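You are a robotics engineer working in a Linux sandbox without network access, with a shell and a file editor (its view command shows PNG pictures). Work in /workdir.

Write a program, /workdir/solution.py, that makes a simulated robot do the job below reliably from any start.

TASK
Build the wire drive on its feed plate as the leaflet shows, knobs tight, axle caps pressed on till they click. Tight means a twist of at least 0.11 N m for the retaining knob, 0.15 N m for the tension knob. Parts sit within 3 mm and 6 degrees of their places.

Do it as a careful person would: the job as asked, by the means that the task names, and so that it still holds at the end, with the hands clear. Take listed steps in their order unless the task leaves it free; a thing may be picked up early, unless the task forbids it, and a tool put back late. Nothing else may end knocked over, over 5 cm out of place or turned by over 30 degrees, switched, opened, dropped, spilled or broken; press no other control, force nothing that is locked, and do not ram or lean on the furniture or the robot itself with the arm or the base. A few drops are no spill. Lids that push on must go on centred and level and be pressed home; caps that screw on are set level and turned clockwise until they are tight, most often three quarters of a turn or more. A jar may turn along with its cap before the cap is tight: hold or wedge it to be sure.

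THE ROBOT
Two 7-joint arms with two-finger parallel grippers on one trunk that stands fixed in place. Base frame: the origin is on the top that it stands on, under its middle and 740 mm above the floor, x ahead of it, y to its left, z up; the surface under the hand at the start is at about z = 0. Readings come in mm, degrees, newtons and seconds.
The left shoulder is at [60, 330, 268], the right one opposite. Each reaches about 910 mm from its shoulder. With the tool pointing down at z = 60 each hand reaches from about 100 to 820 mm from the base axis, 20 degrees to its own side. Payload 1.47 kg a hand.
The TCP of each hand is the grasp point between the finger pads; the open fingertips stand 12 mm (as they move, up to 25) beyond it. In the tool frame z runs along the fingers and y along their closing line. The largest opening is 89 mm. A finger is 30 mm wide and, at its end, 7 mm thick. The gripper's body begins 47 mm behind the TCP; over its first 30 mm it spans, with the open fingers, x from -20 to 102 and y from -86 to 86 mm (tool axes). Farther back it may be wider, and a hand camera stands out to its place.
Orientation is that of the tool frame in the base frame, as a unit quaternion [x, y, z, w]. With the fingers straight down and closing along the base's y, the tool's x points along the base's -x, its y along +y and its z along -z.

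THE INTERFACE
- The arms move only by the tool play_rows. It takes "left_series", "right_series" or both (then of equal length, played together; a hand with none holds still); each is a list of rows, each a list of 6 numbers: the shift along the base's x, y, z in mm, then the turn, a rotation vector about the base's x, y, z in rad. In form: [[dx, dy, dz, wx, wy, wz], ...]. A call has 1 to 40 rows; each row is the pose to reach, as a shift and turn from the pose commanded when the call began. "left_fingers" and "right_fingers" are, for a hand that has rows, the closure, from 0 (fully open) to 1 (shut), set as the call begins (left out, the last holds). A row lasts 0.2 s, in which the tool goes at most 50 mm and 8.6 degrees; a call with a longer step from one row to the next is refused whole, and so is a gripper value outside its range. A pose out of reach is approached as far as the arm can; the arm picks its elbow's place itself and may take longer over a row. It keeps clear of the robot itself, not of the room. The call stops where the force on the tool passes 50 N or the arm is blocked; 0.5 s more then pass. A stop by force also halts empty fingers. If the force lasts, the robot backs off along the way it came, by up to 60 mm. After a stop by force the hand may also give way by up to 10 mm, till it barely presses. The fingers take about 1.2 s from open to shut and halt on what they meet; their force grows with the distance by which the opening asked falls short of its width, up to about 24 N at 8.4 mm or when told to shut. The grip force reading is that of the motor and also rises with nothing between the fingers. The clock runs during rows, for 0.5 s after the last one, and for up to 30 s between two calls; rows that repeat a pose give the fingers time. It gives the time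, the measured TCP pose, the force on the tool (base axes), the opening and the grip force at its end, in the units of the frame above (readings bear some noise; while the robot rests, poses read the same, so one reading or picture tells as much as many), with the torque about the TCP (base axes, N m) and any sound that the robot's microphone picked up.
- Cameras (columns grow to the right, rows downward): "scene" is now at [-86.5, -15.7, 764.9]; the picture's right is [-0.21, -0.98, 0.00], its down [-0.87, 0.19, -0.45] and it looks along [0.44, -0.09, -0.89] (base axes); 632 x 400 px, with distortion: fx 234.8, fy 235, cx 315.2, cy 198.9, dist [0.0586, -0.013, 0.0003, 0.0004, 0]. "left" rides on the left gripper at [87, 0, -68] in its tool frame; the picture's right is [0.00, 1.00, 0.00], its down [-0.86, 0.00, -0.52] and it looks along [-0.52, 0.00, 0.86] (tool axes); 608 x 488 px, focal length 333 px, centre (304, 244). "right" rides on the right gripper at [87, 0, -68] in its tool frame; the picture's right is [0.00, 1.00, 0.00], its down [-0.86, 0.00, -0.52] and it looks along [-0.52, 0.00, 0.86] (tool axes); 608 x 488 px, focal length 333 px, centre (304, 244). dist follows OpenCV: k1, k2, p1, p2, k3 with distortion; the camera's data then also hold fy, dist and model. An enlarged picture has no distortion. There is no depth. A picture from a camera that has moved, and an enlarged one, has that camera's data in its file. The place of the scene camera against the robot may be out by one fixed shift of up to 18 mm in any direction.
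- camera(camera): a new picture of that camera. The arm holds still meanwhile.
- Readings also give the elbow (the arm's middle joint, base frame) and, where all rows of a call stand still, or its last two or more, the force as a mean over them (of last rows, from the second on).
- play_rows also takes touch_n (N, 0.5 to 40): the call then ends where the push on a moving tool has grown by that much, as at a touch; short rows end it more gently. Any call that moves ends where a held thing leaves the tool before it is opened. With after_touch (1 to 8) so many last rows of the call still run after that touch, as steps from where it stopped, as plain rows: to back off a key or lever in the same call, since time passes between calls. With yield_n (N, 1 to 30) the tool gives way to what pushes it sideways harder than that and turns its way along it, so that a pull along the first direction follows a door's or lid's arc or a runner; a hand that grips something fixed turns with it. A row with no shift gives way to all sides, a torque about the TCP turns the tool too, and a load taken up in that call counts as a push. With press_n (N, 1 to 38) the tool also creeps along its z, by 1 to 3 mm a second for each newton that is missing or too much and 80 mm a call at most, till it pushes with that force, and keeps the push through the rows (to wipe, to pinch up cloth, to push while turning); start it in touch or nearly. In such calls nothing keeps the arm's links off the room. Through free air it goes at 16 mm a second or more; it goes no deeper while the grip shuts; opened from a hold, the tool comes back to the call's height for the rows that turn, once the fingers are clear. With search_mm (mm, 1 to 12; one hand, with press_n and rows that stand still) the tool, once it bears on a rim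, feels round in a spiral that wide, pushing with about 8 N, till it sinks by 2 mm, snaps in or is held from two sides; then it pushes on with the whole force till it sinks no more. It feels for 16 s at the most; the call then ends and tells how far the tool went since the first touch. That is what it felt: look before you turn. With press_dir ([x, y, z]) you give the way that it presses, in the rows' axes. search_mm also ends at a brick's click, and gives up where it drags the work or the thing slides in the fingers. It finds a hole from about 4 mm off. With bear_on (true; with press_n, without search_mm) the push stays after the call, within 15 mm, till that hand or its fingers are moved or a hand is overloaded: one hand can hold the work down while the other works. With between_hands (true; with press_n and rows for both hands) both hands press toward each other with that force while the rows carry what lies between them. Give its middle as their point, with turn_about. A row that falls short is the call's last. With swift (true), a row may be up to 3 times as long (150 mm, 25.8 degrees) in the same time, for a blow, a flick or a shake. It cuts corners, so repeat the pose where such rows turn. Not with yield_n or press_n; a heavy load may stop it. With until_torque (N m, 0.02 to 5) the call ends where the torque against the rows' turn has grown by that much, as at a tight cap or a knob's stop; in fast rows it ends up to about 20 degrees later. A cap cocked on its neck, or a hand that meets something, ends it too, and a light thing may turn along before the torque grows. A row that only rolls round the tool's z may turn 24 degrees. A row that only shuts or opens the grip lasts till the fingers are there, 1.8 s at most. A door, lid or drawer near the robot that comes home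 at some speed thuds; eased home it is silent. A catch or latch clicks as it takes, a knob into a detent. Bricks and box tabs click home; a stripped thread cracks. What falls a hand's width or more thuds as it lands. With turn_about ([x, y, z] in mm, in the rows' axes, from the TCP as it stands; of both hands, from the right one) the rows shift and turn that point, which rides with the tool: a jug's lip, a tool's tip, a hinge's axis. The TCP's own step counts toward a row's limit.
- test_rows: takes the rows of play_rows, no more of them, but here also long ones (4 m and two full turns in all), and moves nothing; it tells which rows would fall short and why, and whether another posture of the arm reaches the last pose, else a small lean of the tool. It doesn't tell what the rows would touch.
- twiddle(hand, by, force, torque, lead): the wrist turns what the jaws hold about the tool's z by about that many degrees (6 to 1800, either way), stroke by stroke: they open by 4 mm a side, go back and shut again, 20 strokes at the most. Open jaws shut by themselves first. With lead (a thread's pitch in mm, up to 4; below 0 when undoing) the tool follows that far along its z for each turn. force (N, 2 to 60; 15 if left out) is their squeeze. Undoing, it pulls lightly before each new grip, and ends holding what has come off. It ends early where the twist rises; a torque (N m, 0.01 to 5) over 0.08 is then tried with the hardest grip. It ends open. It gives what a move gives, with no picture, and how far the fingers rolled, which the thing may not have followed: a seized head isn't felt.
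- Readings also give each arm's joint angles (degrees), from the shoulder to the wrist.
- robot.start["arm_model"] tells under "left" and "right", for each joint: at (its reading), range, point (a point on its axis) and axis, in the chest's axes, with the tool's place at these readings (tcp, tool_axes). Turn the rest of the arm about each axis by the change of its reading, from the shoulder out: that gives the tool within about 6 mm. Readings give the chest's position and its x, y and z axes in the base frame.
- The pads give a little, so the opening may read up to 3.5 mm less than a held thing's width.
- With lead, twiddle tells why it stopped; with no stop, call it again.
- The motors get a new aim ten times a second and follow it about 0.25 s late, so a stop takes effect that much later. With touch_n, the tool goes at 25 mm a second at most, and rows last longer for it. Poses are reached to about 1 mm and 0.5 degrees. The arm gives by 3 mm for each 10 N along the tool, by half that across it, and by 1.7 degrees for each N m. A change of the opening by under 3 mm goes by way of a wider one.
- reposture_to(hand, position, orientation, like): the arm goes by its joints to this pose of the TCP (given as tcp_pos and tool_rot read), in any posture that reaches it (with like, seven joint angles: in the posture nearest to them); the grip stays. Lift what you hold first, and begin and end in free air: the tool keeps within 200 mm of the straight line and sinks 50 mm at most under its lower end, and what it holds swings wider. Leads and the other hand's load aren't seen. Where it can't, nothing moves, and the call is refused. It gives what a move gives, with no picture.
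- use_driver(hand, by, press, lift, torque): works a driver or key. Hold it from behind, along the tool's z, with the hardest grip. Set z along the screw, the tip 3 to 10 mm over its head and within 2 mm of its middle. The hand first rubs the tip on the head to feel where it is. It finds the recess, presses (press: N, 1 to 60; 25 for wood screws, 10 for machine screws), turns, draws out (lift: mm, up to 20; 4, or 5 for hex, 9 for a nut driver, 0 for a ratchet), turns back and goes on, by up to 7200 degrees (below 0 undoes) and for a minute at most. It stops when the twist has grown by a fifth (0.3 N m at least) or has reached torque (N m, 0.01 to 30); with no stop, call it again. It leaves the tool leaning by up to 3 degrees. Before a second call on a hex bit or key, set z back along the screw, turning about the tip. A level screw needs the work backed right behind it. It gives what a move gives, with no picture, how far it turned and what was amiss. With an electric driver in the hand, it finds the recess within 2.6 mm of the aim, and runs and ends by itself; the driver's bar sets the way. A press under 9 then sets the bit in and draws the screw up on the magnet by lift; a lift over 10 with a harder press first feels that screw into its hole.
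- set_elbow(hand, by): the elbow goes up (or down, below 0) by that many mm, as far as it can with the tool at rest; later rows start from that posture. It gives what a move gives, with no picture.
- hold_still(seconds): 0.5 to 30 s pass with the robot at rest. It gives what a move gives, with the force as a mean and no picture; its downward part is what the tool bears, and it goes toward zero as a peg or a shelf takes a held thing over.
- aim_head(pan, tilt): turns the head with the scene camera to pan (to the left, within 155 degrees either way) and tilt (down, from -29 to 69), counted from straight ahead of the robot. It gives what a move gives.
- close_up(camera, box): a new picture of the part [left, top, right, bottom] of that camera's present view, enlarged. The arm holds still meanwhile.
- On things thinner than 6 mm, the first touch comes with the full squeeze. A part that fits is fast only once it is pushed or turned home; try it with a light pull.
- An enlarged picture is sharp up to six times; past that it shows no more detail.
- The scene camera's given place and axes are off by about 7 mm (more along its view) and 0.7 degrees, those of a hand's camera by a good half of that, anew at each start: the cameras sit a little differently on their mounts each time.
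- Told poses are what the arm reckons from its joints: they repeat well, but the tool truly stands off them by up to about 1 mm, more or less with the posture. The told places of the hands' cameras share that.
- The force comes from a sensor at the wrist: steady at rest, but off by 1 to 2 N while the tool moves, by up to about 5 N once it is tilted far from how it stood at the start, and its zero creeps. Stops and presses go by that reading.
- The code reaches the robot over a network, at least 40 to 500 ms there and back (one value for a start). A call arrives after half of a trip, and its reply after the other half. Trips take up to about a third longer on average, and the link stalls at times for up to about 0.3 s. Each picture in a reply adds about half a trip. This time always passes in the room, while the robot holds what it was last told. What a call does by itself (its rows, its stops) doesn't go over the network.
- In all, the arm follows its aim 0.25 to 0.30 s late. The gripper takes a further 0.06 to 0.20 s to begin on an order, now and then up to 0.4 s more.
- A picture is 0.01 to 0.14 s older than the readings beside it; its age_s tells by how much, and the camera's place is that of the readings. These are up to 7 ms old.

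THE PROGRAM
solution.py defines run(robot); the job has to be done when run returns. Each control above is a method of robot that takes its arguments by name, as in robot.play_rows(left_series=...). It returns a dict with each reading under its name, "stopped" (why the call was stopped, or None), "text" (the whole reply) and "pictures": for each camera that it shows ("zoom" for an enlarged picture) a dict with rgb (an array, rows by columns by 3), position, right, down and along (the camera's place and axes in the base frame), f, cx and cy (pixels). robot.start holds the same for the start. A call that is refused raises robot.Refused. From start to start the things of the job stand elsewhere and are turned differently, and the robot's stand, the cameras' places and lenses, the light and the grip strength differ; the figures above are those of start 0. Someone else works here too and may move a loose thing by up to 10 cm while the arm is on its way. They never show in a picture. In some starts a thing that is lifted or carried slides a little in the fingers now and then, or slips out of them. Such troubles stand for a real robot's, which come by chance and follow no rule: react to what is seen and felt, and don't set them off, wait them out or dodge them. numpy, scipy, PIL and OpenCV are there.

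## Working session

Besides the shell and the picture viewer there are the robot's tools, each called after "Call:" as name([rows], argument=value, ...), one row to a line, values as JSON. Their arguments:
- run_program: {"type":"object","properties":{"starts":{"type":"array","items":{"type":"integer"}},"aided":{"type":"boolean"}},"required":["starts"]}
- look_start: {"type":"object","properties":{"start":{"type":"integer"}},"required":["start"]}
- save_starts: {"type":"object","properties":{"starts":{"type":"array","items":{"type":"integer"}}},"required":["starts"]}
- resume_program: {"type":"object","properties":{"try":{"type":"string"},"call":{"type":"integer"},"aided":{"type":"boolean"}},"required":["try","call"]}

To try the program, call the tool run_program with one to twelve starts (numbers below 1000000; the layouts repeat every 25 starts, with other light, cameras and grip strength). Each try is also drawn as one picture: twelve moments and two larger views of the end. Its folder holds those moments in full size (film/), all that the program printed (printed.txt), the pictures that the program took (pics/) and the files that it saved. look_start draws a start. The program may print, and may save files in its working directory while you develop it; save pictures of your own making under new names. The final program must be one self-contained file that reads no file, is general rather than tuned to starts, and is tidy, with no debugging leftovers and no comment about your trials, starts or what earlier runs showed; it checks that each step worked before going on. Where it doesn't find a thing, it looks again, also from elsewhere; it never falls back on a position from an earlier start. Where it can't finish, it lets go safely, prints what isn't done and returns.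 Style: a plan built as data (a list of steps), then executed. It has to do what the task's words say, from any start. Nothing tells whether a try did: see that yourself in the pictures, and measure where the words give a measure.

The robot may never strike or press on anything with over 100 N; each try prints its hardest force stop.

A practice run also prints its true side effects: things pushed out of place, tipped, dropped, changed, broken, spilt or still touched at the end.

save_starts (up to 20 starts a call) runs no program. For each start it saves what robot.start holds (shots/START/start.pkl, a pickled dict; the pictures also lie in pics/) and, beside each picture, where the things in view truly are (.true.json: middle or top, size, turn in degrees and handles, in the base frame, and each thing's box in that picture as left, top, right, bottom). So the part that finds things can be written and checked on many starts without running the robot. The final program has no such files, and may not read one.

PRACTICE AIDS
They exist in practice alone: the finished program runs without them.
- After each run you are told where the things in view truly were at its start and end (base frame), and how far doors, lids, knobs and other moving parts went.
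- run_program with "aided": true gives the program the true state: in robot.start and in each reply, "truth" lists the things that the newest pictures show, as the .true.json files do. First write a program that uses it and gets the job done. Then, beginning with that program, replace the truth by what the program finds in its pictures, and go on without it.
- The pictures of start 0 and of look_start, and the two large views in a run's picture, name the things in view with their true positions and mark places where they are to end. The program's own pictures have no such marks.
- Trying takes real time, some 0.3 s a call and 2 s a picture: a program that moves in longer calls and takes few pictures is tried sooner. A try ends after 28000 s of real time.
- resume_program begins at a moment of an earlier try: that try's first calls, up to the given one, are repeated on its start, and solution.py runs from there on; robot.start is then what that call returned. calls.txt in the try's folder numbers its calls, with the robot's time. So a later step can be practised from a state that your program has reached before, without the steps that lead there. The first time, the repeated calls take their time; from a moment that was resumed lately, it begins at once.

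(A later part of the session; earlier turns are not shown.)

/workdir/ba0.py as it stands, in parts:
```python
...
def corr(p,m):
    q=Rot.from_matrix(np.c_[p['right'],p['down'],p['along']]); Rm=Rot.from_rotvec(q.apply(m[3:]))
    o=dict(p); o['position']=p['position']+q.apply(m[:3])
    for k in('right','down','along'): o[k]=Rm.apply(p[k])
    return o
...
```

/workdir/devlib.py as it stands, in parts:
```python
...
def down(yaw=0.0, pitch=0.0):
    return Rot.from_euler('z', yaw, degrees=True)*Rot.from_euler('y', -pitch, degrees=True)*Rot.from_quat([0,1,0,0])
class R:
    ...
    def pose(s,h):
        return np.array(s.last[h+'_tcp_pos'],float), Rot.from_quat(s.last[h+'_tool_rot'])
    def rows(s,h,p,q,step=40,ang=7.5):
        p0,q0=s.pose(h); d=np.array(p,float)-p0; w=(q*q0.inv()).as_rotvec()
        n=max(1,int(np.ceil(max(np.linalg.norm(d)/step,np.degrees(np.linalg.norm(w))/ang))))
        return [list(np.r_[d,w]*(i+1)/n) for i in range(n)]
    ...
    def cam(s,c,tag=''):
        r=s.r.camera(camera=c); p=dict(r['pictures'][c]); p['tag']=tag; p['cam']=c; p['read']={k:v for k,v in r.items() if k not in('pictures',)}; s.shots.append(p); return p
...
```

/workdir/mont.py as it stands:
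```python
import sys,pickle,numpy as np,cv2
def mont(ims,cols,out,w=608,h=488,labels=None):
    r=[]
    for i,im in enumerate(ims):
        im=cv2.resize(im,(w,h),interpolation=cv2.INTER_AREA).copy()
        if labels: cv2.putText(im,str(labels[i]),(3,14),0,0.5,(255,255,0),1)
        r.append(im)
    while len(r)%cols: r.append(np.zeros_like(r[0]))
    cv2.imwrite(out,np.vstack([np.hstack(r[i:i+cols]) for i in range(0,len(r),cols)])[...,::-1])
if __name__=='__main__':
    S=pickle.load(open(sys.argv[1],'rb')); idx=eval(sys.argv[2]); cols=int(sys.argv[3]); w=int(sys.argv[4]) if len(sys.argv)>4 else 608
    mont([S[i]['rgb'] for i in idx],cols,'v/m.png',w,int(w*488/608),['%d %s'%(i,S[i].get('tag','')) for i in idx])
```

View /workdir/v/m.png

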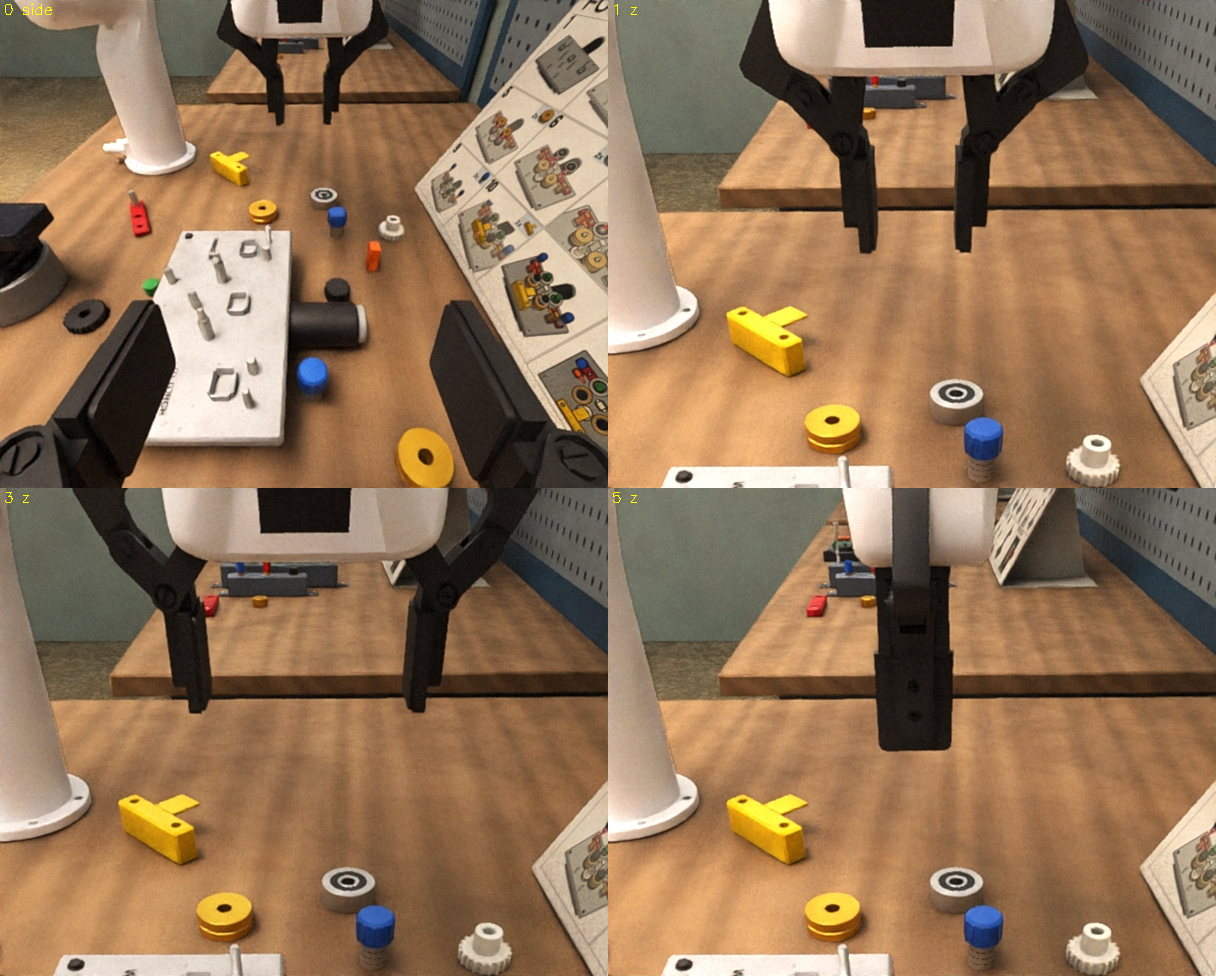

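```bash
cd /workdir
mkdir -p src && cat > survey_main.py <<'EOF'
SH={'left':np.array([60,330.]),'right':np.array([60,-330.])}
SG={'left':1,'right':-1}
def polar(b,h):
    p,q=b.pose(h); d=p[:2]-SH[h]; az=np.degrees(np.arctan2(d[1],d[0]))
    y=q.apply([0,1,0]); yaw=np.degrees(np.arctan2(y[1],y[0]))-90
    rel=(SG[h]*(yaw-az))%360
    j7=b.last[h+'_joint angles'][6]+180
    rel+=360*np.round((j7-rel)/360)
    pitch=np.degrees(np.arcsin(q.apply([1,0,0])[2]))*-1
    return np.array([SG[h]*az,np.hypot(*d),p[2],rel,pitch])
def unpolar(h,v):
    az=SG[h]*v[0]; p=np.r_[SH[h]+v[1]*np.array([np.cos(np.radians(az)),np.sin(np.radians(az))]),v[2]]
    return p,down(az+SG[h]*v[3],v[4])
def gop(b,h,v):
    for it in range(3):
        v0=polar(b,h); v=np.array(v,float); d=v-v0
        n=int(np.ceil(max(np.hypot(np.radians(d[0])*max(v[1],v0[1]),np.hypot(d[1],d[2]))/45,np.hypot(abs(d[0]+d[3]),d[4])/8,1)))
        p0,q0=b.pose(h); rows=[]
        for i in range(min(n,40)):
            p,q=unpolar(h,v0+d*(i+1)/n); rows.append(list(np.r_[p-p0,(q*q0.inv()).as_rotvec()]))
        b.last=b.r.play_rows(**{h+'_series':rows})
        if n<=40: break
    print(h,v,polar(b,h).round(0),b.last['stopped'],b.last[h+'_joint angles'])
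def run(robot):
    b=R(robot)
    for h in ('left','right'):
        gop(b,h,[50,350,310,180,-22])
    for h in ('left','right'):
        b.cam(h,'o')
        gop(b,h,[0,350,310,180,-22]); b.cam(h,'f')
        gop(b,h,[-45,350,310,180,-22]); b.cam(h,'i')
        gop(b,h,[-60,400,300,90,-10]); b.cam(h,'i2')
        gop(b,h,[-60,400,300,270,-10]); b.cam(h,'i3')
        gop(b,h,[50,350,310,180,-22])
    b.cam('scene')
EOF
cat devlib.py survey_main.py > solution.py
```

```text
(no output)
```

Call:
run_program(starts=[1,4,18])

```text
start 1: the program ran to its end; ended at 49 s after 23 calls; force stops 0; side effects: none; picture: runs/009_start1/film.png
truly, at the start (base frame, mm): pressure lever middle [256.0, 579.0, 17.0], turned 70.0 degrees; carrier gear middle [453.0, 564.0, 5.0], turned 139.0 degrees; grooved drive roller middle [462.0, 365.0, 8.0], turned -44.0 degrees; smooth pressure roller middle [333.0, 603.0, 8.0], turned -154.0 degrees; pressure lever middle [249.0, 35.0, 17.0], turned -167.0 degrees; carrier gear middle [531.0, 91.0, 5.0], turned 117.0 degrees; grooved drive roller middle [279.0, -97.0, 8.0], turned 167.0 degrees; smooth pressure roller middle [450.0, 10.0, 8.0], turned 126.0 degrees; motor pinion middle [58.0, 528.0, 13.0], turned 91.0 degrees; inlet guide middle [500.0, 448.0, 18.0], turned 139.0 degrees; centre guide middle [366.0, 85.0, 18.0], turned 88.0 degrees; outlet guide middle [161.0, 173.0, 18.0], turned 131.0 degrees; gear guard middle [469.0, 224.0, 15.0], turned -173.0 degrees; retaining knob middle [211.0, 273.0, 8.0], turned -163.0 degrees; tension knob middle [520.0, 603.0, 20.0], turned -155.0 degrees; axle cap middle [404.0, 360.0, 7.0], turned 128.0 degrees
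truly, at the end (base frame, mm): pressure lever middle [256.0, 579.0, 17.0], turned 70.0 degrees; carrier gear middle [453.0, 564.0, 5.0], turned 139.0 degrees; grooved drive roller middle [462.0, 365.0, 8.0], turned -44.0 degrees; smooth pressure roller middle [333.0, 603.0, 8.0], turned -154.0 degrees; pressure lever middle [249.0, 35.0, 17.0], turned -167.0 degrees; carrier gear middle [531.0, 91.0, 5.0], turned 117.0 degrees; grooved drive roller middle [279.0, -97.0, 8.0], turned 167.0 degrees; smooth pressure roller middle [450.0, 10.0, 8.0], turned 126.0 degrees; inlet guide middle [500.0, 448.0, 18.0], turned 139.0 degrees; centre guide middle [366.0, 85.0, 18.0], turned 88.0 degrees; outlet guide middle [161.0, 173.0, 18.0], turned 131.0 degrees; gear guard middle [469.0, 224.0, 15.0], turned -173.0 degrees; retaining knob middle [211.0, 273.0, 8.0], turned -163.0 degrees; tension knob middle [520.0, 603.0, 20.0], turned -155.0 degrees; axle cap middle [404.0, 360.0, 7.0], turned 128.0 degrees; retaining knob middle [95.0, 14.0, 8.0], turned -79.0 degrees
left [ 50. 350. 310. 180. -22.] [ 50. 350. 309. 180. -22.] None [-25.3, -46.4, -19.0, 146.7, -20.2, 57.2, 16.7]
right [ 50. 350. 310. 180. -22.] [ 50. 350. 310. 180. -22.] None [-46.1, -43.6, -3.1, 147.3, -3.3, 54.2, 2.8]
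left [  0. 350. 310. 180. -22.] [ -0. 350. 310. 180. -22.] None [5.8, -43.8, -4.4, 147.3, -4.9, 54.3, 3.9]
left [-45. 350. 310. 180. -22.] [-45. 350. 310. 180. -22.] None [34.2, -44.2, 8.2, 147.2, 9.2, 55.0, -7.8]
left [-60. 400. 300.  90. -10.] [-60. 400. 300.  90. -10.] None [62.3, -14.9, -7.1, 120.7, 8.8, 75.1, -96.8]
left [-60. 400. 300. 270. -10.] [-60. 400. 300. 270. -10.] None [32.6, -17.2, 28.7, 120.9, -1.7, 74.5, 91.0]
left [ 50. 350. 310. 180. -22.] [ 50. 349. 310. 180. -22.] None [-8.6, -52.0, -30.1, 145.5, -33.5, 63.2, 27.3]
right [  0. 350. 310. 180. -22.] [ -0. 350. 310. 180. -22.] None [-14.4, -44.5, 11.3, 147.1, 11.9, 55.4, -9.5]
right [-45. 350. 310. 180. -22.] [-45. 350. 310. 180. -22.] None [14.5, -48.0, 23.1, 146.3, 24.8, 58.9, -20.5]
right [-60. 400. 300.  90. -10.] [-60. 400. 300.  90. -10.] None [39.2, -15.2, 13.3, 120.4, 13.8, 76.4, -101.6]
right [-60. 400. 300. 270. -10.] [-60. 400. 300. 270. -10.] None [-3.8, -31.3, 56.0, 120.5, 16.1, 76.6, 75.2]
right [ 50. 350. 310. 180. -22.] [ 50. 350. 310. 180. -22.] None [-35.2, -44.5, -11.6, 147.0, -12.2, 55.4, 9.8]

start 4: the program ran to its end; ended at 50 s after 23 calls; force stops 0; side effects: none; picture: runs/009_start4/film.png
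truly, at the start (base frame, mm): pressure lever middle [454.0, -112.0, 17.0], turned 121.0 degrees; carrier gear middle [453.0, -218.0, 5.0], turned 12.0 degrees; grooved drive roller middle [154.0, -40.0, 8.0], turned -41.0 degrees; smooth pressure roller middle [100.0, 89.0, 8.0], turned -21.0 degrees; pressure lever middle [367.0, -451.0, 17.0], turned -92.0 degrees; carrier gear middle [90.0, -214.0, 5.0], turned 127.0 degrees; grooved drive roller middle [443.0, -346.0, 8.0], turned -3.0 degrees; smooth pressure roller middle [164.0, -390.0, 8.0], turned -29.0 degrees; motor pinion middle [462.0, 162.0, 13.0], turned -168.0 degrees; inlet guide middle [375.0, -297.0, 18.0], turned 42.0 degrees; centre guide middle [276.0, -309.0, 18.0], turned 58.0 degrees; gear guard middle [206.0, 93.0, 15.0], turned 41.0 degrees; retaining knob middle [98.0, 248.0, 8.0], turned 103.0 degrees; tension knob middle [354.0, 166.0, 20.0], turned 78.0 degrees; axle cap middle [259.0, 196.0, 7.0], turned -121.0 degrees; retaining knob middle [309.0, -361.0, 8.0], turned -50.0 degrees
truly, at the end (base frame, mm): pressure lever middle [454.0, -112.0, 17.0], turned 121.0 degrees; carrier gear middle [453.0, -218.0, 5.0], turned 12.0 degrees; grooved drive roller middle [154.0, -40.0, 8.0], turned -41.0 degrees; smooth pressure roller middle [100.0, 89.0, 8.0], turned -21.0 degrees; pressure lever middle [367.0, -451.0, 17.0], turned -92.0 degrees; carrier gear middle [90.0, -214.0, 5.0], turned 127.0 degrees; grooved drive roller middle [443.0, -346.0, 8.0], turned -3.0 degrees; smooth pressure roller middle [164.0, -390.0, 8.0], turned -29.0 degrees; motor pinion middle [462.0, 162.0, 13.0], turned -168.0 degrees; inlet guide middle [375.0, -297.0, 18.0], turned 42.0 degrees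; centre guide middle [276.0, -309.0, 18.0], turned 58.0 degrees; outlet guide middle [267.0, -464.0, 18.0], turned 8.0 degrees; gear guard middle [206.0, 93.0, 15.0], turned 41.0 degrees; retaining knob middle [98.0, 248.0, 8.0], turned 103.0 degrees; tension knob middle [354.0, 166.0, 20.0], turned 78.0 degrees; axle cap middle [259.0, 196.0, 7.0], turned -121.0 degrees
left [ 50. 350. 310. 180. -22.] [ 50. 350. 310. 180. -22.] None [-51.1, -43.9, 0.9, 147.7, 0.9, 53.8, -0.6]
right [ 50. 350. 310. 180. -22.] [ 50. 350. 310. 180. -22.] None [-38.6, -44.2, -8.8, 147.2, -9.5, 54.9, 7.7]
left [  0. 350. 310. 180. -22.] [ -0. 350. 310. 180. -22.] None [-19.0, -44.9, 15.0, 146.5, 15.0, 56.4, -12.3]
left [-45. 350. 310. 180. -22.] [-45. 350. 310. 180. -22.] None [9.3, -49.9, 26.4, 146.2, 29.4, 60.6, -24.3]
left [-60. 400. 300.  90. -10.] [-60. 400. 300.  90. -10.] None [33.2, -15.6, 18.6, 120.3, 15.1, 76.7, -102.9]
left [-60. 400. 300. 270. -10.] [-60. 400. 300. 270. -10.] None [-11.6, -37.9, 59.9, 119.8, 22.7, 79.2, 69.5]
left [ 50. 350. 310. 180. -22.] [ 50. 350. 311. 180. -22.] None [-43.3, -43.6, -5.2, 147.0, -5.4, 54.7, 4.4]
right [  0. 350. 310. 180. -22.] [ -0. 350. 310. 180. -22.] None [-6.2, -43.9, 4.8, 147.4, 5.4, 54.3, -4.3]
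right [-45. 350. 310. 180. -22.] [-45. 350. 311. 180. -22.] None [21.8, -45.9, 17.7, 146.5, 18.9, 57.2, -15.7]
right [-60. 400. 300.  90. -10.] [-60. 400. 299.  90. -10.] None [47.6, -14.8, 5.8, 120.8, 12.0, 75.5, -100.2]
right [-60. 400. 300. 270. -10.] [-60. 400. 300. 270. -10.] None [10.0, -23.4, 46.9, 120.8, 7.4, 74.9, 83.0]
right [ 50. 350. 310. 180. -22.] [ 50. 349. 310. 180. -22.] None [-24.9, -46.8, -19.3, 146.8, -20.5, 57.4, 16.9]

start 18: the program ran to its end; ended at 55 s after 23 calls; force stops 0; side effects: none; picture: runs/009_start18/film.png
truly, at the start (base frame, mm): pressure lever middle [165.0, 270.0, 17.0], turned 96.0 degrees; carrier gear middle [286.0, 309.0, 5.0], turned -56.0 degrees; grooved drive roller middle [389.0, 276.0, 8.0], turned 162.0 degrees; smooth pressure roller middle [99.0, 84.0, 8.0], turned 41.0 degrees; pressure lever middle [416.0, -141.0, 17.0], turned 63.0 degrees; carrier gear middle [465.0, -257.0, 5.0], turned -179.0 degrees; grooved drive roller middle [280.0, -243.0, 8.0], turned -59.0 degrees; smooth pressure roller middle [597.0, -243.0, 8.0], turned -130.0 degrees; motor pinion middle [228.0, 155.0, 13.0], turned -34.0 degrees; inlet guide middle [475.0, 167.0, 18.0], turned -90.0 degrees; centre guide middle [90.0, -208.0, 18.0], turned -171.0 degrees; outlet guide middle [362.0, -262.0, 18.0], turned -77.0 degrees; gear guard middle [519.0, 259.0, 15.0], turned -96.0 degrees; retaining knob middle [419.0, 39.0, 8.0], turned 91.0 degrees; tension knob middle [241.0, 384.0, 20.0], turned 57.0 degrees; axle cap middle [429.0, 103.0, 7.0], turned -56.0 degrees
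truly, at the end (base frame, mm): pressure lever middle [165.0, 270.0, 17.0], turned 96.0 degrees; carrier gear middle [286.0, 309.0, 5.0], turned -56.0 degrees; grooved drive roller middle [389.0, 276.0, 8.0], turned 162.0 degrees; smooth pressure roller middle [99.0, 84.0, 8.0], turned 41.0 degrees; pressure lever middle [416.0, -141.0, 17.0], turned 63.0 degrees; carrier gear middle [465.0, -257.0, 5.0], turned -179.0 degrees; grooved drive roller middle [280.0, -243.0, 8.0], turned -59.0 degrees; smooth pressure roller middle [597.0, -243.0, 8.0], turned -130.0 degrees; motor pinion middle [228.0, 155.0, 13.0], turned -34.0 degrees; inlet guide middle [475.0, 167.0, 18.0], turned -90.0 degrees; centre guide middle [90.0, -208.0, 18.0], turned -171.0 degrees; outlet guide middle [362.0, -262.0, 18.0], turned -77.0 degrees; gear guard middle [519.0, 259.0, 15.0], turned -96.0 degrees; retaining knob middle [419.0, 39.0, 8.0], turned 91.0 degrees; axle cap middle [429.0, 103.0, 7.0], turned -56.0 degrees; retaining knob middle [285.0, -373.0, 8.0], turned -157.0 degrees
left [ 50. 350. 310. 180. -22.] [ 50. 350. 310. 180. -22.] None [-40.6, -44.1, -7.3, 147.3, -7.7, 54.6, 6.2]
right [ 50. 350. 310. 180. -22.] [ 50. 350. 310. 180. -22.] None [-26.8, -46.3, -17.9, 146.8, -18.9, 56.8, 16.0]
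left [  0. 350. 310. 180. -22.] [ -0. 350. 309. 180. -22.] None [-8.3, -43.9, 6.5, 147.3, 6.8, 54.6, -5.2]
left [-45. 350. 310. 180. -22.] [-45. 349. 311. 180. -22.] None [20.1, -46.7, 19.3, 146.7, 20.1, 57.3, -16.7]
left [-60. 400. 300.  90. -10.] [-60. 401. 300.  90. -10.] None [45.6, -14.5, 7.7, 120.2, 12.1, 76.1, -100.0]
left [-60. 400. 300. 270. -10.] [-60. 400. 300. 270. -10.] None [5.7, -25.4, 50.0, 120.8, 9.5, 75.2, 80.8]
left [ 50. 350. 310. 180. -22.] [ 50. 350. 310. 180. -22.] None [-27.4, -45.6, -17.6, 146.5, -18.2, 56.9, 14.8]
right [  0. 350. 310. 180. -22.] [ -0. 350. 310. 180. -22.] None [4.5, -43.5, -3.3, 147.1, -3.8, 54.6, 3.1]
right [-45. 350. 310. 180. -22.] [-45. 349. 310. 180. -22.] None [33.8, -44.3, 8.8, 147.4, 9.2, 54.8, -7.7]
right [-60. 400. 300.  90. -10.] [-60. 400. 300.  90. -10.] None [62.0, -14.7, -6.9, 120.6, 8.5, 75.2, -96.9]
right [-60. 400. 300. 270. -10.] [-60. 400. 300. 270. -10.] None [29.3, -17.7, 31.7, 120.8, -0.8, 74.6, 90.1]
right [ 50. 350. 310. 180. -22.] [ 50. 350. 310. 180. -22.] None [-9.3, -51.7, -29.7, 145.6, -33.2, 62.8, 27.4]
```

```bash
cd /workdir; ls runs; cat runs/*_start1/printed.txt; cat > montf.py <<'EOF'
import sys,glob,cv2
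from mont import mont
fs=sys.argv[3:]
mont([cv2.imread(f)[...,::-1] for f in fs],int(sys.argv[1]),'v/m.png',int(sys.argv[2]),int(int(sys.argv[2])*488/608),[f.split('/')[-1][:-4] for f in fs])
EOF
python3 montf.py 4 400 $(ls runs/009_start1/pics/*.png | tail -11)
```

```text
002_start1
003_start0
004_start0
005_start0
006_start0
007_start0
008_start0
009_start1
009_start18
009_start4
left [ 50. 350. 310. 180. -22.] [ 50. 350. 309. 180. -22.] None [-25.3, -46.4, -19.0, 146.7, -20.2, 57.2, 16.7]
right [ 50. 350. 310. 180. -22.] [ 50. 350. 310. 180. -22.] None [-46.1, -43.6, -3.1, 147.3, -3.3, 54.2, 2.8]
left [  0. 350. 310. 180. -22.] [ -0. 350. 310. 180. -22.] None [5.8, -43.8, -4.4, 147.3, -4.9, 54.3, 3.9]
left [-45. 350. 310. 180. -22.] [-45. 350. 310. 180. -22.] None [34.2, -44.2, 8.2, 147.2, 9.2, 55.0, -7.8]
left [-60. 400. 300.  90. -10.] [-60. 400. 300.  90. -10.] None [62.3, -14.9, -7.1, 120.7, 8.8, 75.1, -96.8]
left [-60. 400. 300. 270. -10.] [-60. 400. 300. 270. -10.] None [32.6, -17.2, 28.7, 120.9, -1.7, 74.5, 91.0]
left [ 50. 350. 310. 180. -22.] [ 50. 349. 310. 180. -22.] None [-8.6, -52.0, -30.1, 145.5, -33.5, 63.2, 27.3]
right [  0. 350. 310. 180. -22.] [ -0. 350. 310. 180. -22.] None [-14.4, -44.5, 11.3, 147.1, 11.9, 55.4, -9.5]
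right [-45. 350. 310. 180. -22.] [-45. 350. 310. 180. -22.] None [14.5, -48.0, 23.1, 146.3, 24.8, 58.9, -20.5]
right [-60. 400. 300.  90. -10.] [-60. 400. 300.  90. -10.] None [39.2, -15.2, 13.3, 120.4, 13.8, 76.4, -101.6]
right [-60. 400. 300. 270. -10.] [-60. 400. 300. 270. -10.] None [-3.8, -31.3, 56.0, 120.5, 16.1, 76.6, 75.2]
right [ 50. 350. 310. 180. -22.] [ 50. 350. 310. 180. -22.] None [-35.2, -44.5, -11.6, 147.0, -12.2, 55.4, 9.8]
```

View /workdir/v/m.png

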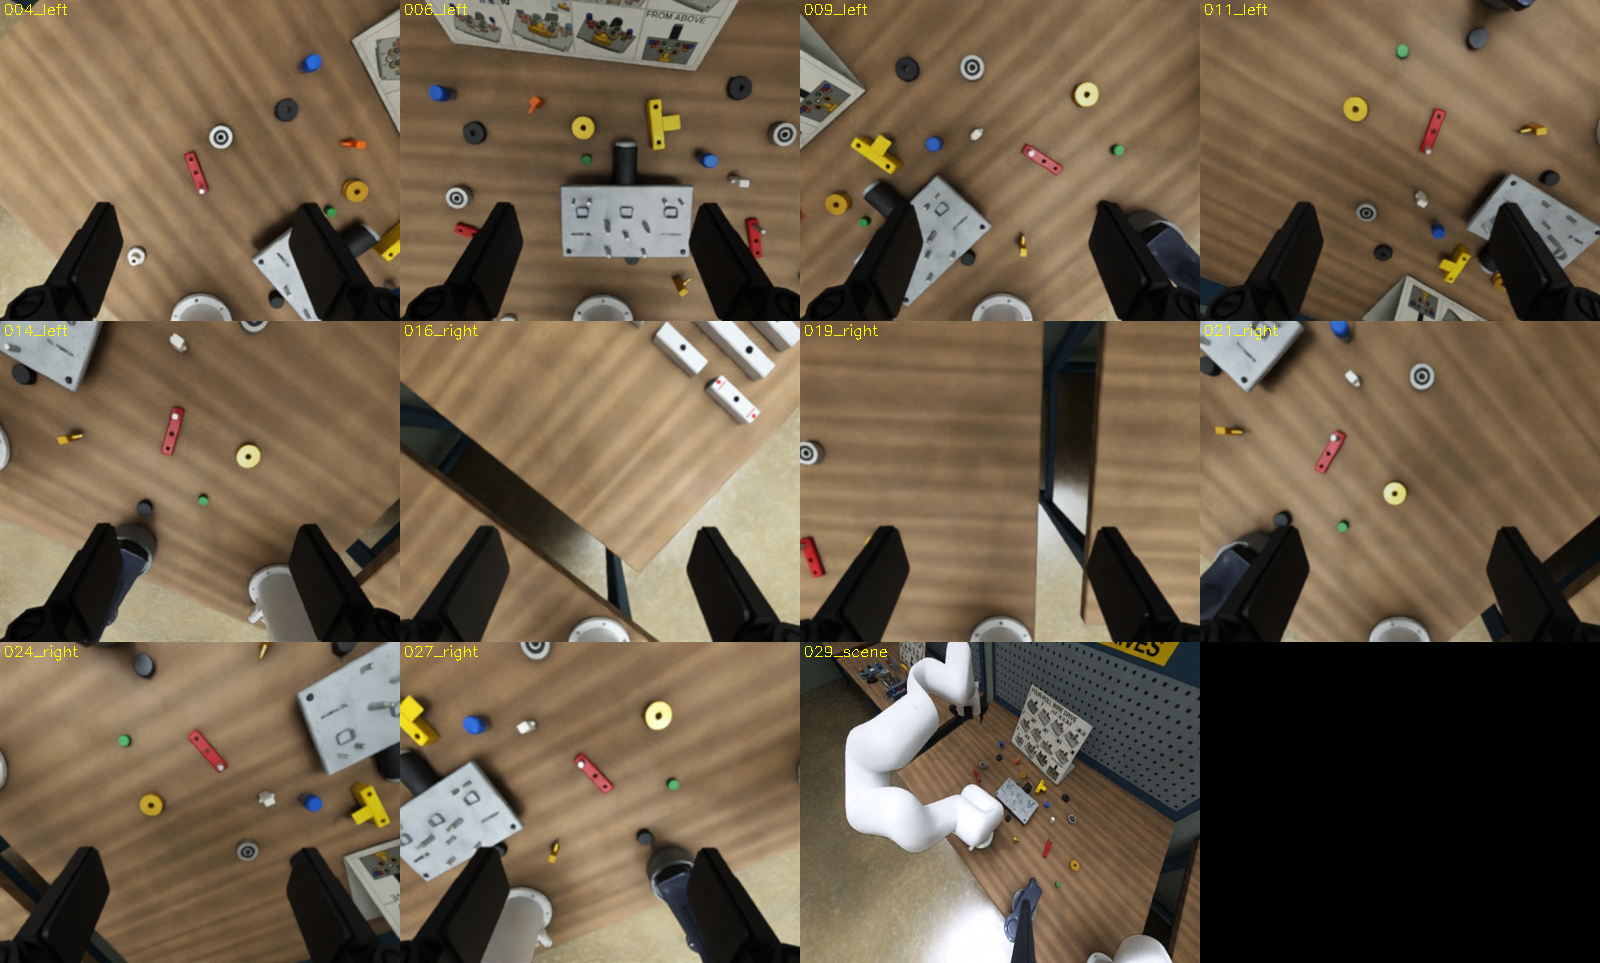

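```bash
cd /workdir
cat > src/10_vision.py <<'EOF'
# ---------------------------------------------------------------- pictures

class View:
    """A picture of a hand camera. `mount` is that camera's correction: shift and turn in its own axes."""

    def __init__(self, picture, mount):
        self.rgb = np.asarray(picture["rgb"])[..., :3]
        self.smooth = cv2.GaussianBlur(self.rgb.astype(np.float32), (0, 0), 0.8)
        self.f = float(picture["f"])
        self.centre = np.array([picture["cx"], picture["cy"]], float) - 0.5
        axes = np.column_stack([picture["right"], picture["down"], picture["along"]])
        self.told = frame(picture["position"], Rotation.from_matrix(axes).as_matrix())
        self.tool = self.told @ np.linalg.inv(CAMERA_IN_TOOL)
        self.mount = mount

    def pose(self, mount=None):
        return self.told @ twist(self.mount if mount is None else mount)

    def project(self, points, mount=None):
        pose = self.pose(mount)
        local = (np.asarray(points, float) - pose[:3, 3]) @ pose[:3, :3]
        return self.centre + self.f * local[..., :2] / np.maximum(local[..., 2:], 1.0)

    def on_level(self, pixels, z):
        """Where the rays through these pixels meet the height z."""
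        pose = self.pose()
        flat = (np.asarray(pixels, float) - self.centre) / self.f
        rays = flat @ pose[:3, :2].T + pose[:3, 2]
        return pose[:3, 3] + rays * ((z - pose[2, 3]) / np.minimum(rays[..., 2:], -1e-3))

    def scale(self, point):
        """Pixels per mm at this point."""
        pose = self.pose()
        return self.f / max((np.asarray(point) - pose[:3, 3]) @ pose[:3, 2], 1.0)

    def inside(self, pixels, margin=0.0):
        size = np.array(self.rgb.shape[1::-1]) - 1
        return ((pixels >= margin) & (pixels <= size - margin)).all(-1)

    def sample(self, pixels, image=None):
        image = self.smooth if image is None else image
        flat = np.asarray(pixels, np.float32).reshape(-1, 2)
        padded = np.pad(flat, ((0, -len(flat) % 256 or 256), (0, 0))).reshape(-1, 256, 2)
        out = cv2.remap(image, padded, None, cv2.INTER_LINEAR, borderMode=cv2.BORDER_REPLICATE)
        return out.reshape((-1,) + image.shape[2:])[:len(flat)].reshape(np.shape(pixels)[:-1] + image.shape[2:])


def edge_normals(view, edges):
    """Pixels of edge points, the unit normals that lead off their face, and pixels per mm along those."""
    pixels = view.project(edges[:, 0])
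    along = view.project(edges[:, 0] + 0.1 * edges[:, 2]) - pixels
    outward = (view.project(edges[:, 0] + 0.1 * edges[:, 1]) - pixels) / 0.1
    normals = along[:, ::-1] * [1, -1] / (np.linalg.norm(along, axis=1, keepdims=True) + 1e-9)
    scale = (normals * outward).sum(1)
    return pixels, normals * np.where(scale < 0, -1, 1)[:, None], np.abs(scale)


def match_edges(view, edges, reach):
    """Walks off the face at each edge point and finds the first clear change of colour within `reach` mm."""
    pixels, normals, scale = edge_normals(view, edges)
    span = np.maximum(reach * scale, 2.0)
    count = int(np.ceil(span.max())) + 2
    steps = np.arange(-count, count + 1.0)
    line = pixels[:, None] + steps[:, None] * normals[:, None]
    side = (normals[:, ::-1] * [1, -1])[:, None]
    colours = sum(view.sample(line + k * side) for k in (-1.2, 0.0, 1.2)) / 3
    slope = np.linalg.norm(colours[:, 2:] - colours[:, :-2], axis=2) / 2
    middle, near = slope[:, 1:-1], np.abs(steps[2:-2]) <= span[:, None]
    floor = np.maximum(MIN_EDGE_SLOPE, 0.22 * (middle * near).max(1, keepdims=True))
    peaks = near & (middle >= slope[:, :-2]) & (middle > slope[:, 2:]) & (middle > floor)
    first, rows = peaks.argmax(1), np.arange(len(edges))
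    a, b, c = (slope[rows, first + k] for k in range(3))
    offset = steps[2:-2][first] + np.clip(0.5 * (a - c) / np.minimum(a - 2 * b + c, -1e-6), -0.5, 0.5)
    found = peaks.any(1) & view.inside(pixels, 3)
    return pixels + offset[:, None] * normals, normals, scale, found


def fit_edges(sightings, start, spread, reaches=(2.5, 1.8, 1.2, 0.8)):
    """Adjusts parameters until model edges lie on picture edges.

    Each sighting is (view, model); model(parameters) gives (edges in the base frame, camera correction or None).
    `spread` says how far each parameter may be from `start`.
    Returns the parameters and, for each sighting, which of its edge points were confirmed.
    """
    start, spread = np.asarray(start, float), np.asarray(spread, float)
    x = start.copy()
    for reach in reaches:
        matches = []
        for view, model in sightings:
            edges, mount = model(x)
            matches.append(match_edges(view.with_mount(mount), edges, reach))
        scale = np.concatenate([m[2] for m in matches])
        found = np.concatenate([m[3] for m in matches])
        noise = np.maximum(0.2 * reach * scale, 0.5)

        def misses(parameters):
            out = []
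            for (view, model), (pixels, normals, _, _) in zip(sightings, matches):
                edges, mount = model(parameters)
                out.append(((view.project(edges[:, 0], mount) - pixels) * normals).sum(1))
            return np.concatenate(out)

        miss = misses(x)
        slopes = np.column_stack([(misses(x + 1e-3 * d) - miss) / 1e-3 for d in np.diag(spread)])
        step = np.zeros(len(x))
        for widen in (4, 3, 2, 1.5, 1, 1, 1, 1):
            left = (miss + slopes @ step) / (widen * noise)
            weight = found / (1 + left ** 2) ** 2 / noise ** 2 / EDGE_REDUNDANCY
            step = -np.linalg.solve((slopes.T * weight) @ slopes + np.eye(len(x)),
                                    (slopes.T * weight) @ miss + (x - start) / spread)
        x = x + step * spread
    confirmed = found & (np.abs(misses(x)) < np.maximum(0.45 * scale, 0.9))
    return x, np.split(confirmed, np.cumsum([len(m[3]) for m in matches])[:-1])
EOF
python3 - <<'EOF'
s=open('/workdir/src/10_vision.py').read()
s=s.replace('''    def pose(self, mount=None):
''','''    def with_mount(self, mount):
        other = copy.copy(self)
        other.mount = self.mount if mount is None else mount
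        return other

    def pose(self, mount=None):
''')
open('/workdir/src/10_vision.py','w').write(s)
EOF
cat > src/00_head.py <<'EOF'
"""Builds the four-roll wire drive on its feed plate, in the order of the leaflet.

Lengths are in mm and angles in degrees unless said otherwise; poses are 4 x 4 matrices in the base frame.
"""
import copy
import itertools
from dataclasses import dataclass, field

import cv2
import numpy as np
from scipy.spatial.transform import Rotation


# ---------------------------------------------------------------- poses

def frame(position=(0, 0, 0), rotation=np.eye(3)):
    pose = np.eye(4)
    pose[:3, :3], pose[:3, 3] = rotation, position
    return pose


def turn(axis, degrees):
    i, j = {"x": (1, 2), "y": (2, 0), "z": (0, 1)}[axis]
    c, s = np.cos(np.radians(degrees)), np.sin(np.radians(degrees))
    pose = np.eye(4)
    pose[i, i], pose[i, j], pose[j, i], pose[j, j] = c, -s, s, c
    return pose


def flat(x, y, z, yaw=0.0):
    """An upright pose."""
    return frame((x, y, z)) @ turn("z", yaw)


def twist(values):
    """A shift followed by a turn, given as a rotation vector in degrees."""
    return frame(values[:3], cv2.Rodrigues(np.radians(np.asarray(values[3:6], float)))[0])


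def apply(pose, points):
    return np.asarray(points, float) @ pose[:3, :3].T + pose[:3, 3]


def yaw_of(pose):
    return np.degrees(np.arctan2(-pose[0, 1], pose[1, 1]))


def wrap(degrees, period=360.0):
    return (degrees + period / 2) % period - period / 2


# ---------------------------------------------------------------- edges of flat faces
# An edge point is three vectors: its place, the way off its face, and the way along the edge.

def circle(radius, z, x=0.0, y=0.0, hole=False):
    angles = np.linspace(0, 2 * np.pi, int(np.clip(5 * radius, 16, 64)), endpoint=False)
    out = np.column_stack([np.cos(angles), np.sin(angles), 0 * angles])
    return np.stack([radius * out + (x, y, z), -out if hole else out, np.cross((0, 0, 1), out)], axis=1)


def line(a, b, z, pitch=1.5):
    """An edge from a to b with its face on the left."""
    a, b = np.array([*a, z], float), np.array([*b, z], float)
    length = np.linalg.norm(b - a)
    along = (b - a) / length
    places = a + np.linspace(1.2, length - 1.2, max(int(length / pitch), 3))[:, None] * along
    return np.stack(np.broadcast_arrays(places, np.cross(along, (0, 0, 1)), along), axis=1)


def rectangle(x0, x1, y0, y1, z, pitch=1.5):
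    corners = [(x0, y0), (x1, y0), (x1, y1), (x0, y1), (x0, y0)]
    return np.concatenate([line(a, b, z, pitch) for a, b in zip(corners, corners[1:])])


def moved(pose, edges):
    out = edges @ pose[:3, :3].T
    out[:, 0] += pose[:3, 3]
    return out


CAMERA_IN_TOOL = frame((86.6, 0.0, -67.66), np.array([[0, -0.8559, -0.5171], [1, 0, 0], [0, -0.5171, 0.8559]]))
MIN_EDGE_SLOPE = 3.0      # grey levels per pixel
EDGE_REDUNDANCY = 6.0     # neighbouring edge points share their errors


EOF
cat > dv.py <<'EOF'
import glob,json,pickle,os
exec(''.join(open(f).read() for f in sorted(glob.glob('/workdir/src/*.py'))))
def loadpic(f):
    d=json.load(open(f[:-4]+'.json')); d['rgb']=cv2.imread(f)[...,::-1].copy(); return d
def draw(view,edges,ok=None,im=None,k=1):
    if im is None: im=cv2.resize(view.rgb,None,fx=k,fy=k,interpolation=cv2.INTER_CUBIC).copy()
    for i,p in enumerate(view.project(edges[:,0])):
        if abs(p).max()<5000: cv2.circle(im,(int(((p[0]+.5)*k-.5)*16),int(((p[1]+.5)*k-.5)*16)),14,(0,255,0) if ok is None or ok[i] else (255,0,255),-1,cv2.LINE_AA,4)
    return im
from mont import mont
np.set_printoptions(suppress=True,precision=2,linewidth=170)
EOF
cat > meas_plate.py <<'EOF'
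from dv import *
S=pickle.load(open('runs/006_start0/shots.pkl','rb'))
m0=np.array([5.09,-2.52,1.34,0.04,-0.39,0.58])
V=[View(s,m0) for s in S if s['tag']!='full']
names='W D su sv sh sr pv ph pr vu vv vh vr tu th tr gu gv gh gr'.split()
g0=[107.4,61,31.1,-1.5,34,2.2,-19.5,18,3,61.3,38.4,14,3,86.6,20,2.2,29.4,-49.7,17,3]
def geo(g):
    W,D,su,sv,sh,sr,pv,ph,pr,vu,vv,vh,vr,tu,th,tr,gu,gv,gh,gr=g
    R0=rectangle(-107,107,-61,61,0,4); R0[:,0]*=[W/107,D/61,1]
    def c(r,z,x,y):
        e=circle(3,z,x,y); e[:,0]+=e[:,1]*(r-3); return e
    L=[R0,c(pr,ph,0,pv)]
    for s in(-1,1): L+=[c(sr,sh,s*su,sv),c(vr,vh,s*vu,vv),c(tr,th,s*tu,vv),c(gr,gh,s*gu,gv)]
    return np.concatenate(L)
n=len(V)
def mk(i):
    def model(x):
        return moved(flat(*x[6:10]),geo(x[10:30])),x[:6]+x[30+6*(i//3):36+6*(i//3)]
    return model
x0=np.r_[m0,250.8,-59.3,48,-90.6,g0,np.zeros(30)]
sp=np.r_[4,4,4,.5,.5,.5,3,3,3,1,[2]*20,np.tile([.2,.2,.2,.03,.03,.03],5)]
x,ok=fit_edges([(v,mk(i)) for i,v in enumerate(V)],x0,sp,(2,1.5,1.2,1,.8,.8))
print(x[:10]);print(dict(zip(names,x[10:30].round(2).tolist())));print(x[30:].reshape(-1,6));print([int(o.sum()) for o in ok])
mont([draw(V[i].with_mount(mk(i)(x)[1]),mk(i)(x)[0],ok[i]) for i in (0,4,8,13)],2,'v/m.png')
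EOF
python3 meas_plate.py
```

```text
[  3.89  -1.41   1.36   0.29  -0.12   0.11 251.02 -58.79  48.75 -90.07]
{'W': 106.61, 'D': 61.02, 'su': 31.15, 'sv': -1.54, 'sh': 35.21, 'sr': 1.9, 'pv': -19.36, 'ph': 19.08, 'pr': 2.69, 'vu': 61.24, 'vv': 38.66, 'vh': 15.25, 'vr': 2.71, 'tu': 86.5, 'th': 21.16, 'tr': 1.87, 'gu': 29.17, 'gv': -49.49, 'gh': 17.14, 'gr': 2.7}
[[ 0.02 -0.03  0.02  0.01  0.01 -0.01]
 [ 0.02  0.06 -0.15 -0.01  0.01  0.01]
 [-0.04 -0.05  0.04  0.01 -0.01 -0.  ]
 [-0.02 -0.06  0.09  0.   -0.01 -0.  ]
 [ 0.01  0.09 -0.01 -0.01  0.    0.01]]
[248, 89, 107, 281, 89, 96, 227, 93, 99, 248, 92, 93, 284, 77, 92]
```

View /workdir/v/m.png

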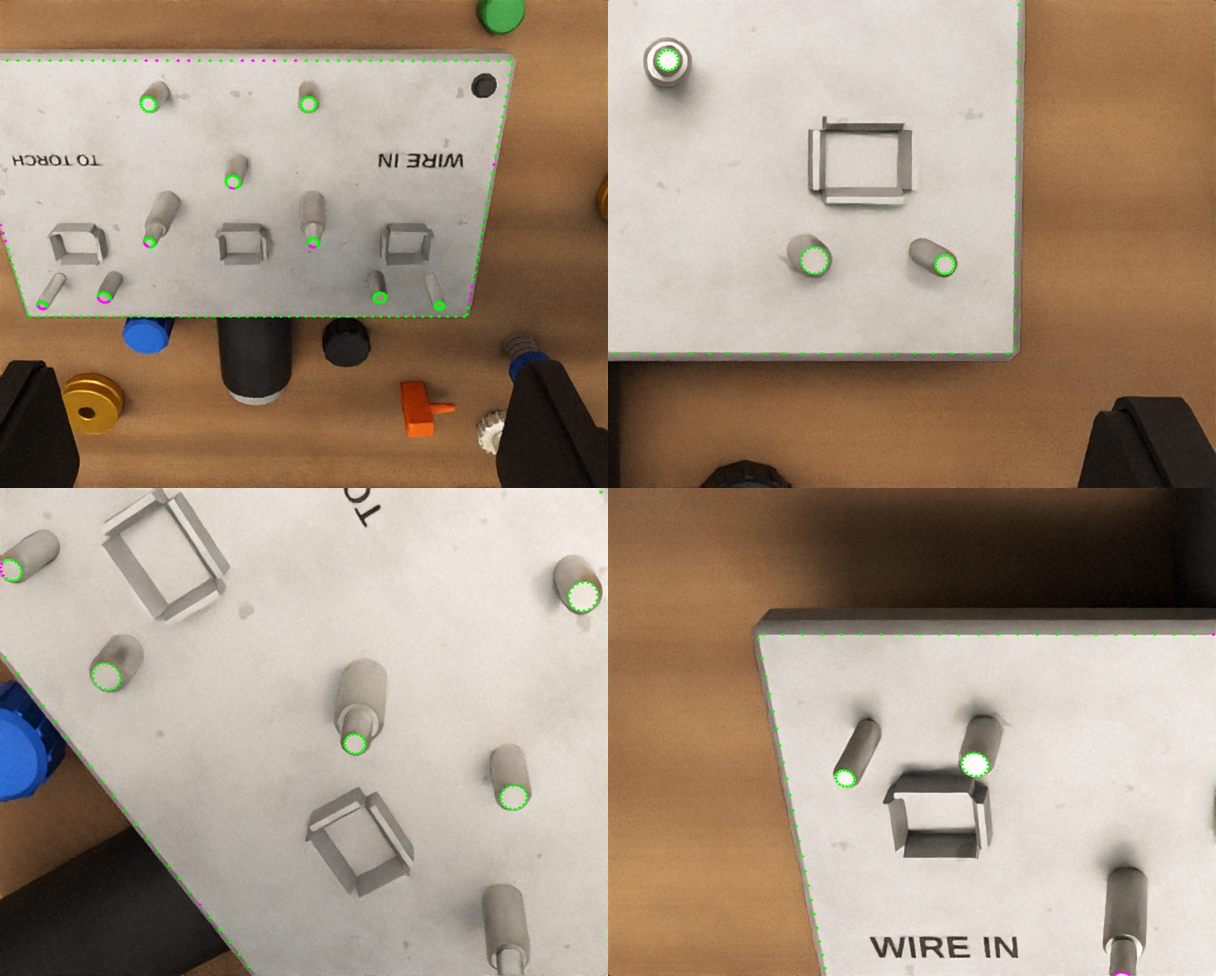

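```bash
cd /workdir && cat > meas_parts0.py <<'EOF'
from dv import *
S=pickle.load(open('runs/007_start0/shots.pkl','rb'))
m0=np.array([3.89,-1.41,1.36,0.29,-0.12,0.11])
T=dict(lever=(90,137,10,-64),guard=(210,273,30,-45),gear=(98,-37,10,0),drive=(269,145,16,0),press=(359,179,16,0),pinion=(449,105,25,0),inlet=(412,47,36,92),centre=(145,-180,36,169),outlet=(257,-288,36,66),ret=(367,-6,16,0),tens=(373,102,40,0),cap=(177,55,14,0))
idx=[20,13,28,1,2,23,6,42,7,3,4,39]
ims=[]
for i in idx:
    n=S[i]['tag'][:-1]; x,y,z,a=T[n]; v=View(S[i],m0)
    R=48 if n in('lever','guard') else 24
    g=np.linspace(-R,R,384); X,Y=np.meshgrid(g,-g)
    im=v.sample(v.project(apply(flat(x,y,z,a),np.stack([X,Y,0*X],-1))),v.rgb).copy()
    for t in range(-40,41,10):
        if abs(t)<R:
            p=int((t+R)/2/R*383); im[p,::4]=(0,255,255); im[::4,p]=(0,255,255)
    ims.append(im)
mont(ims,4,'v/m.png',384,384,[S[i]['tag'] for i in idx])
EOF
python3 meas_parts0.py
```

```text
(no output)
```

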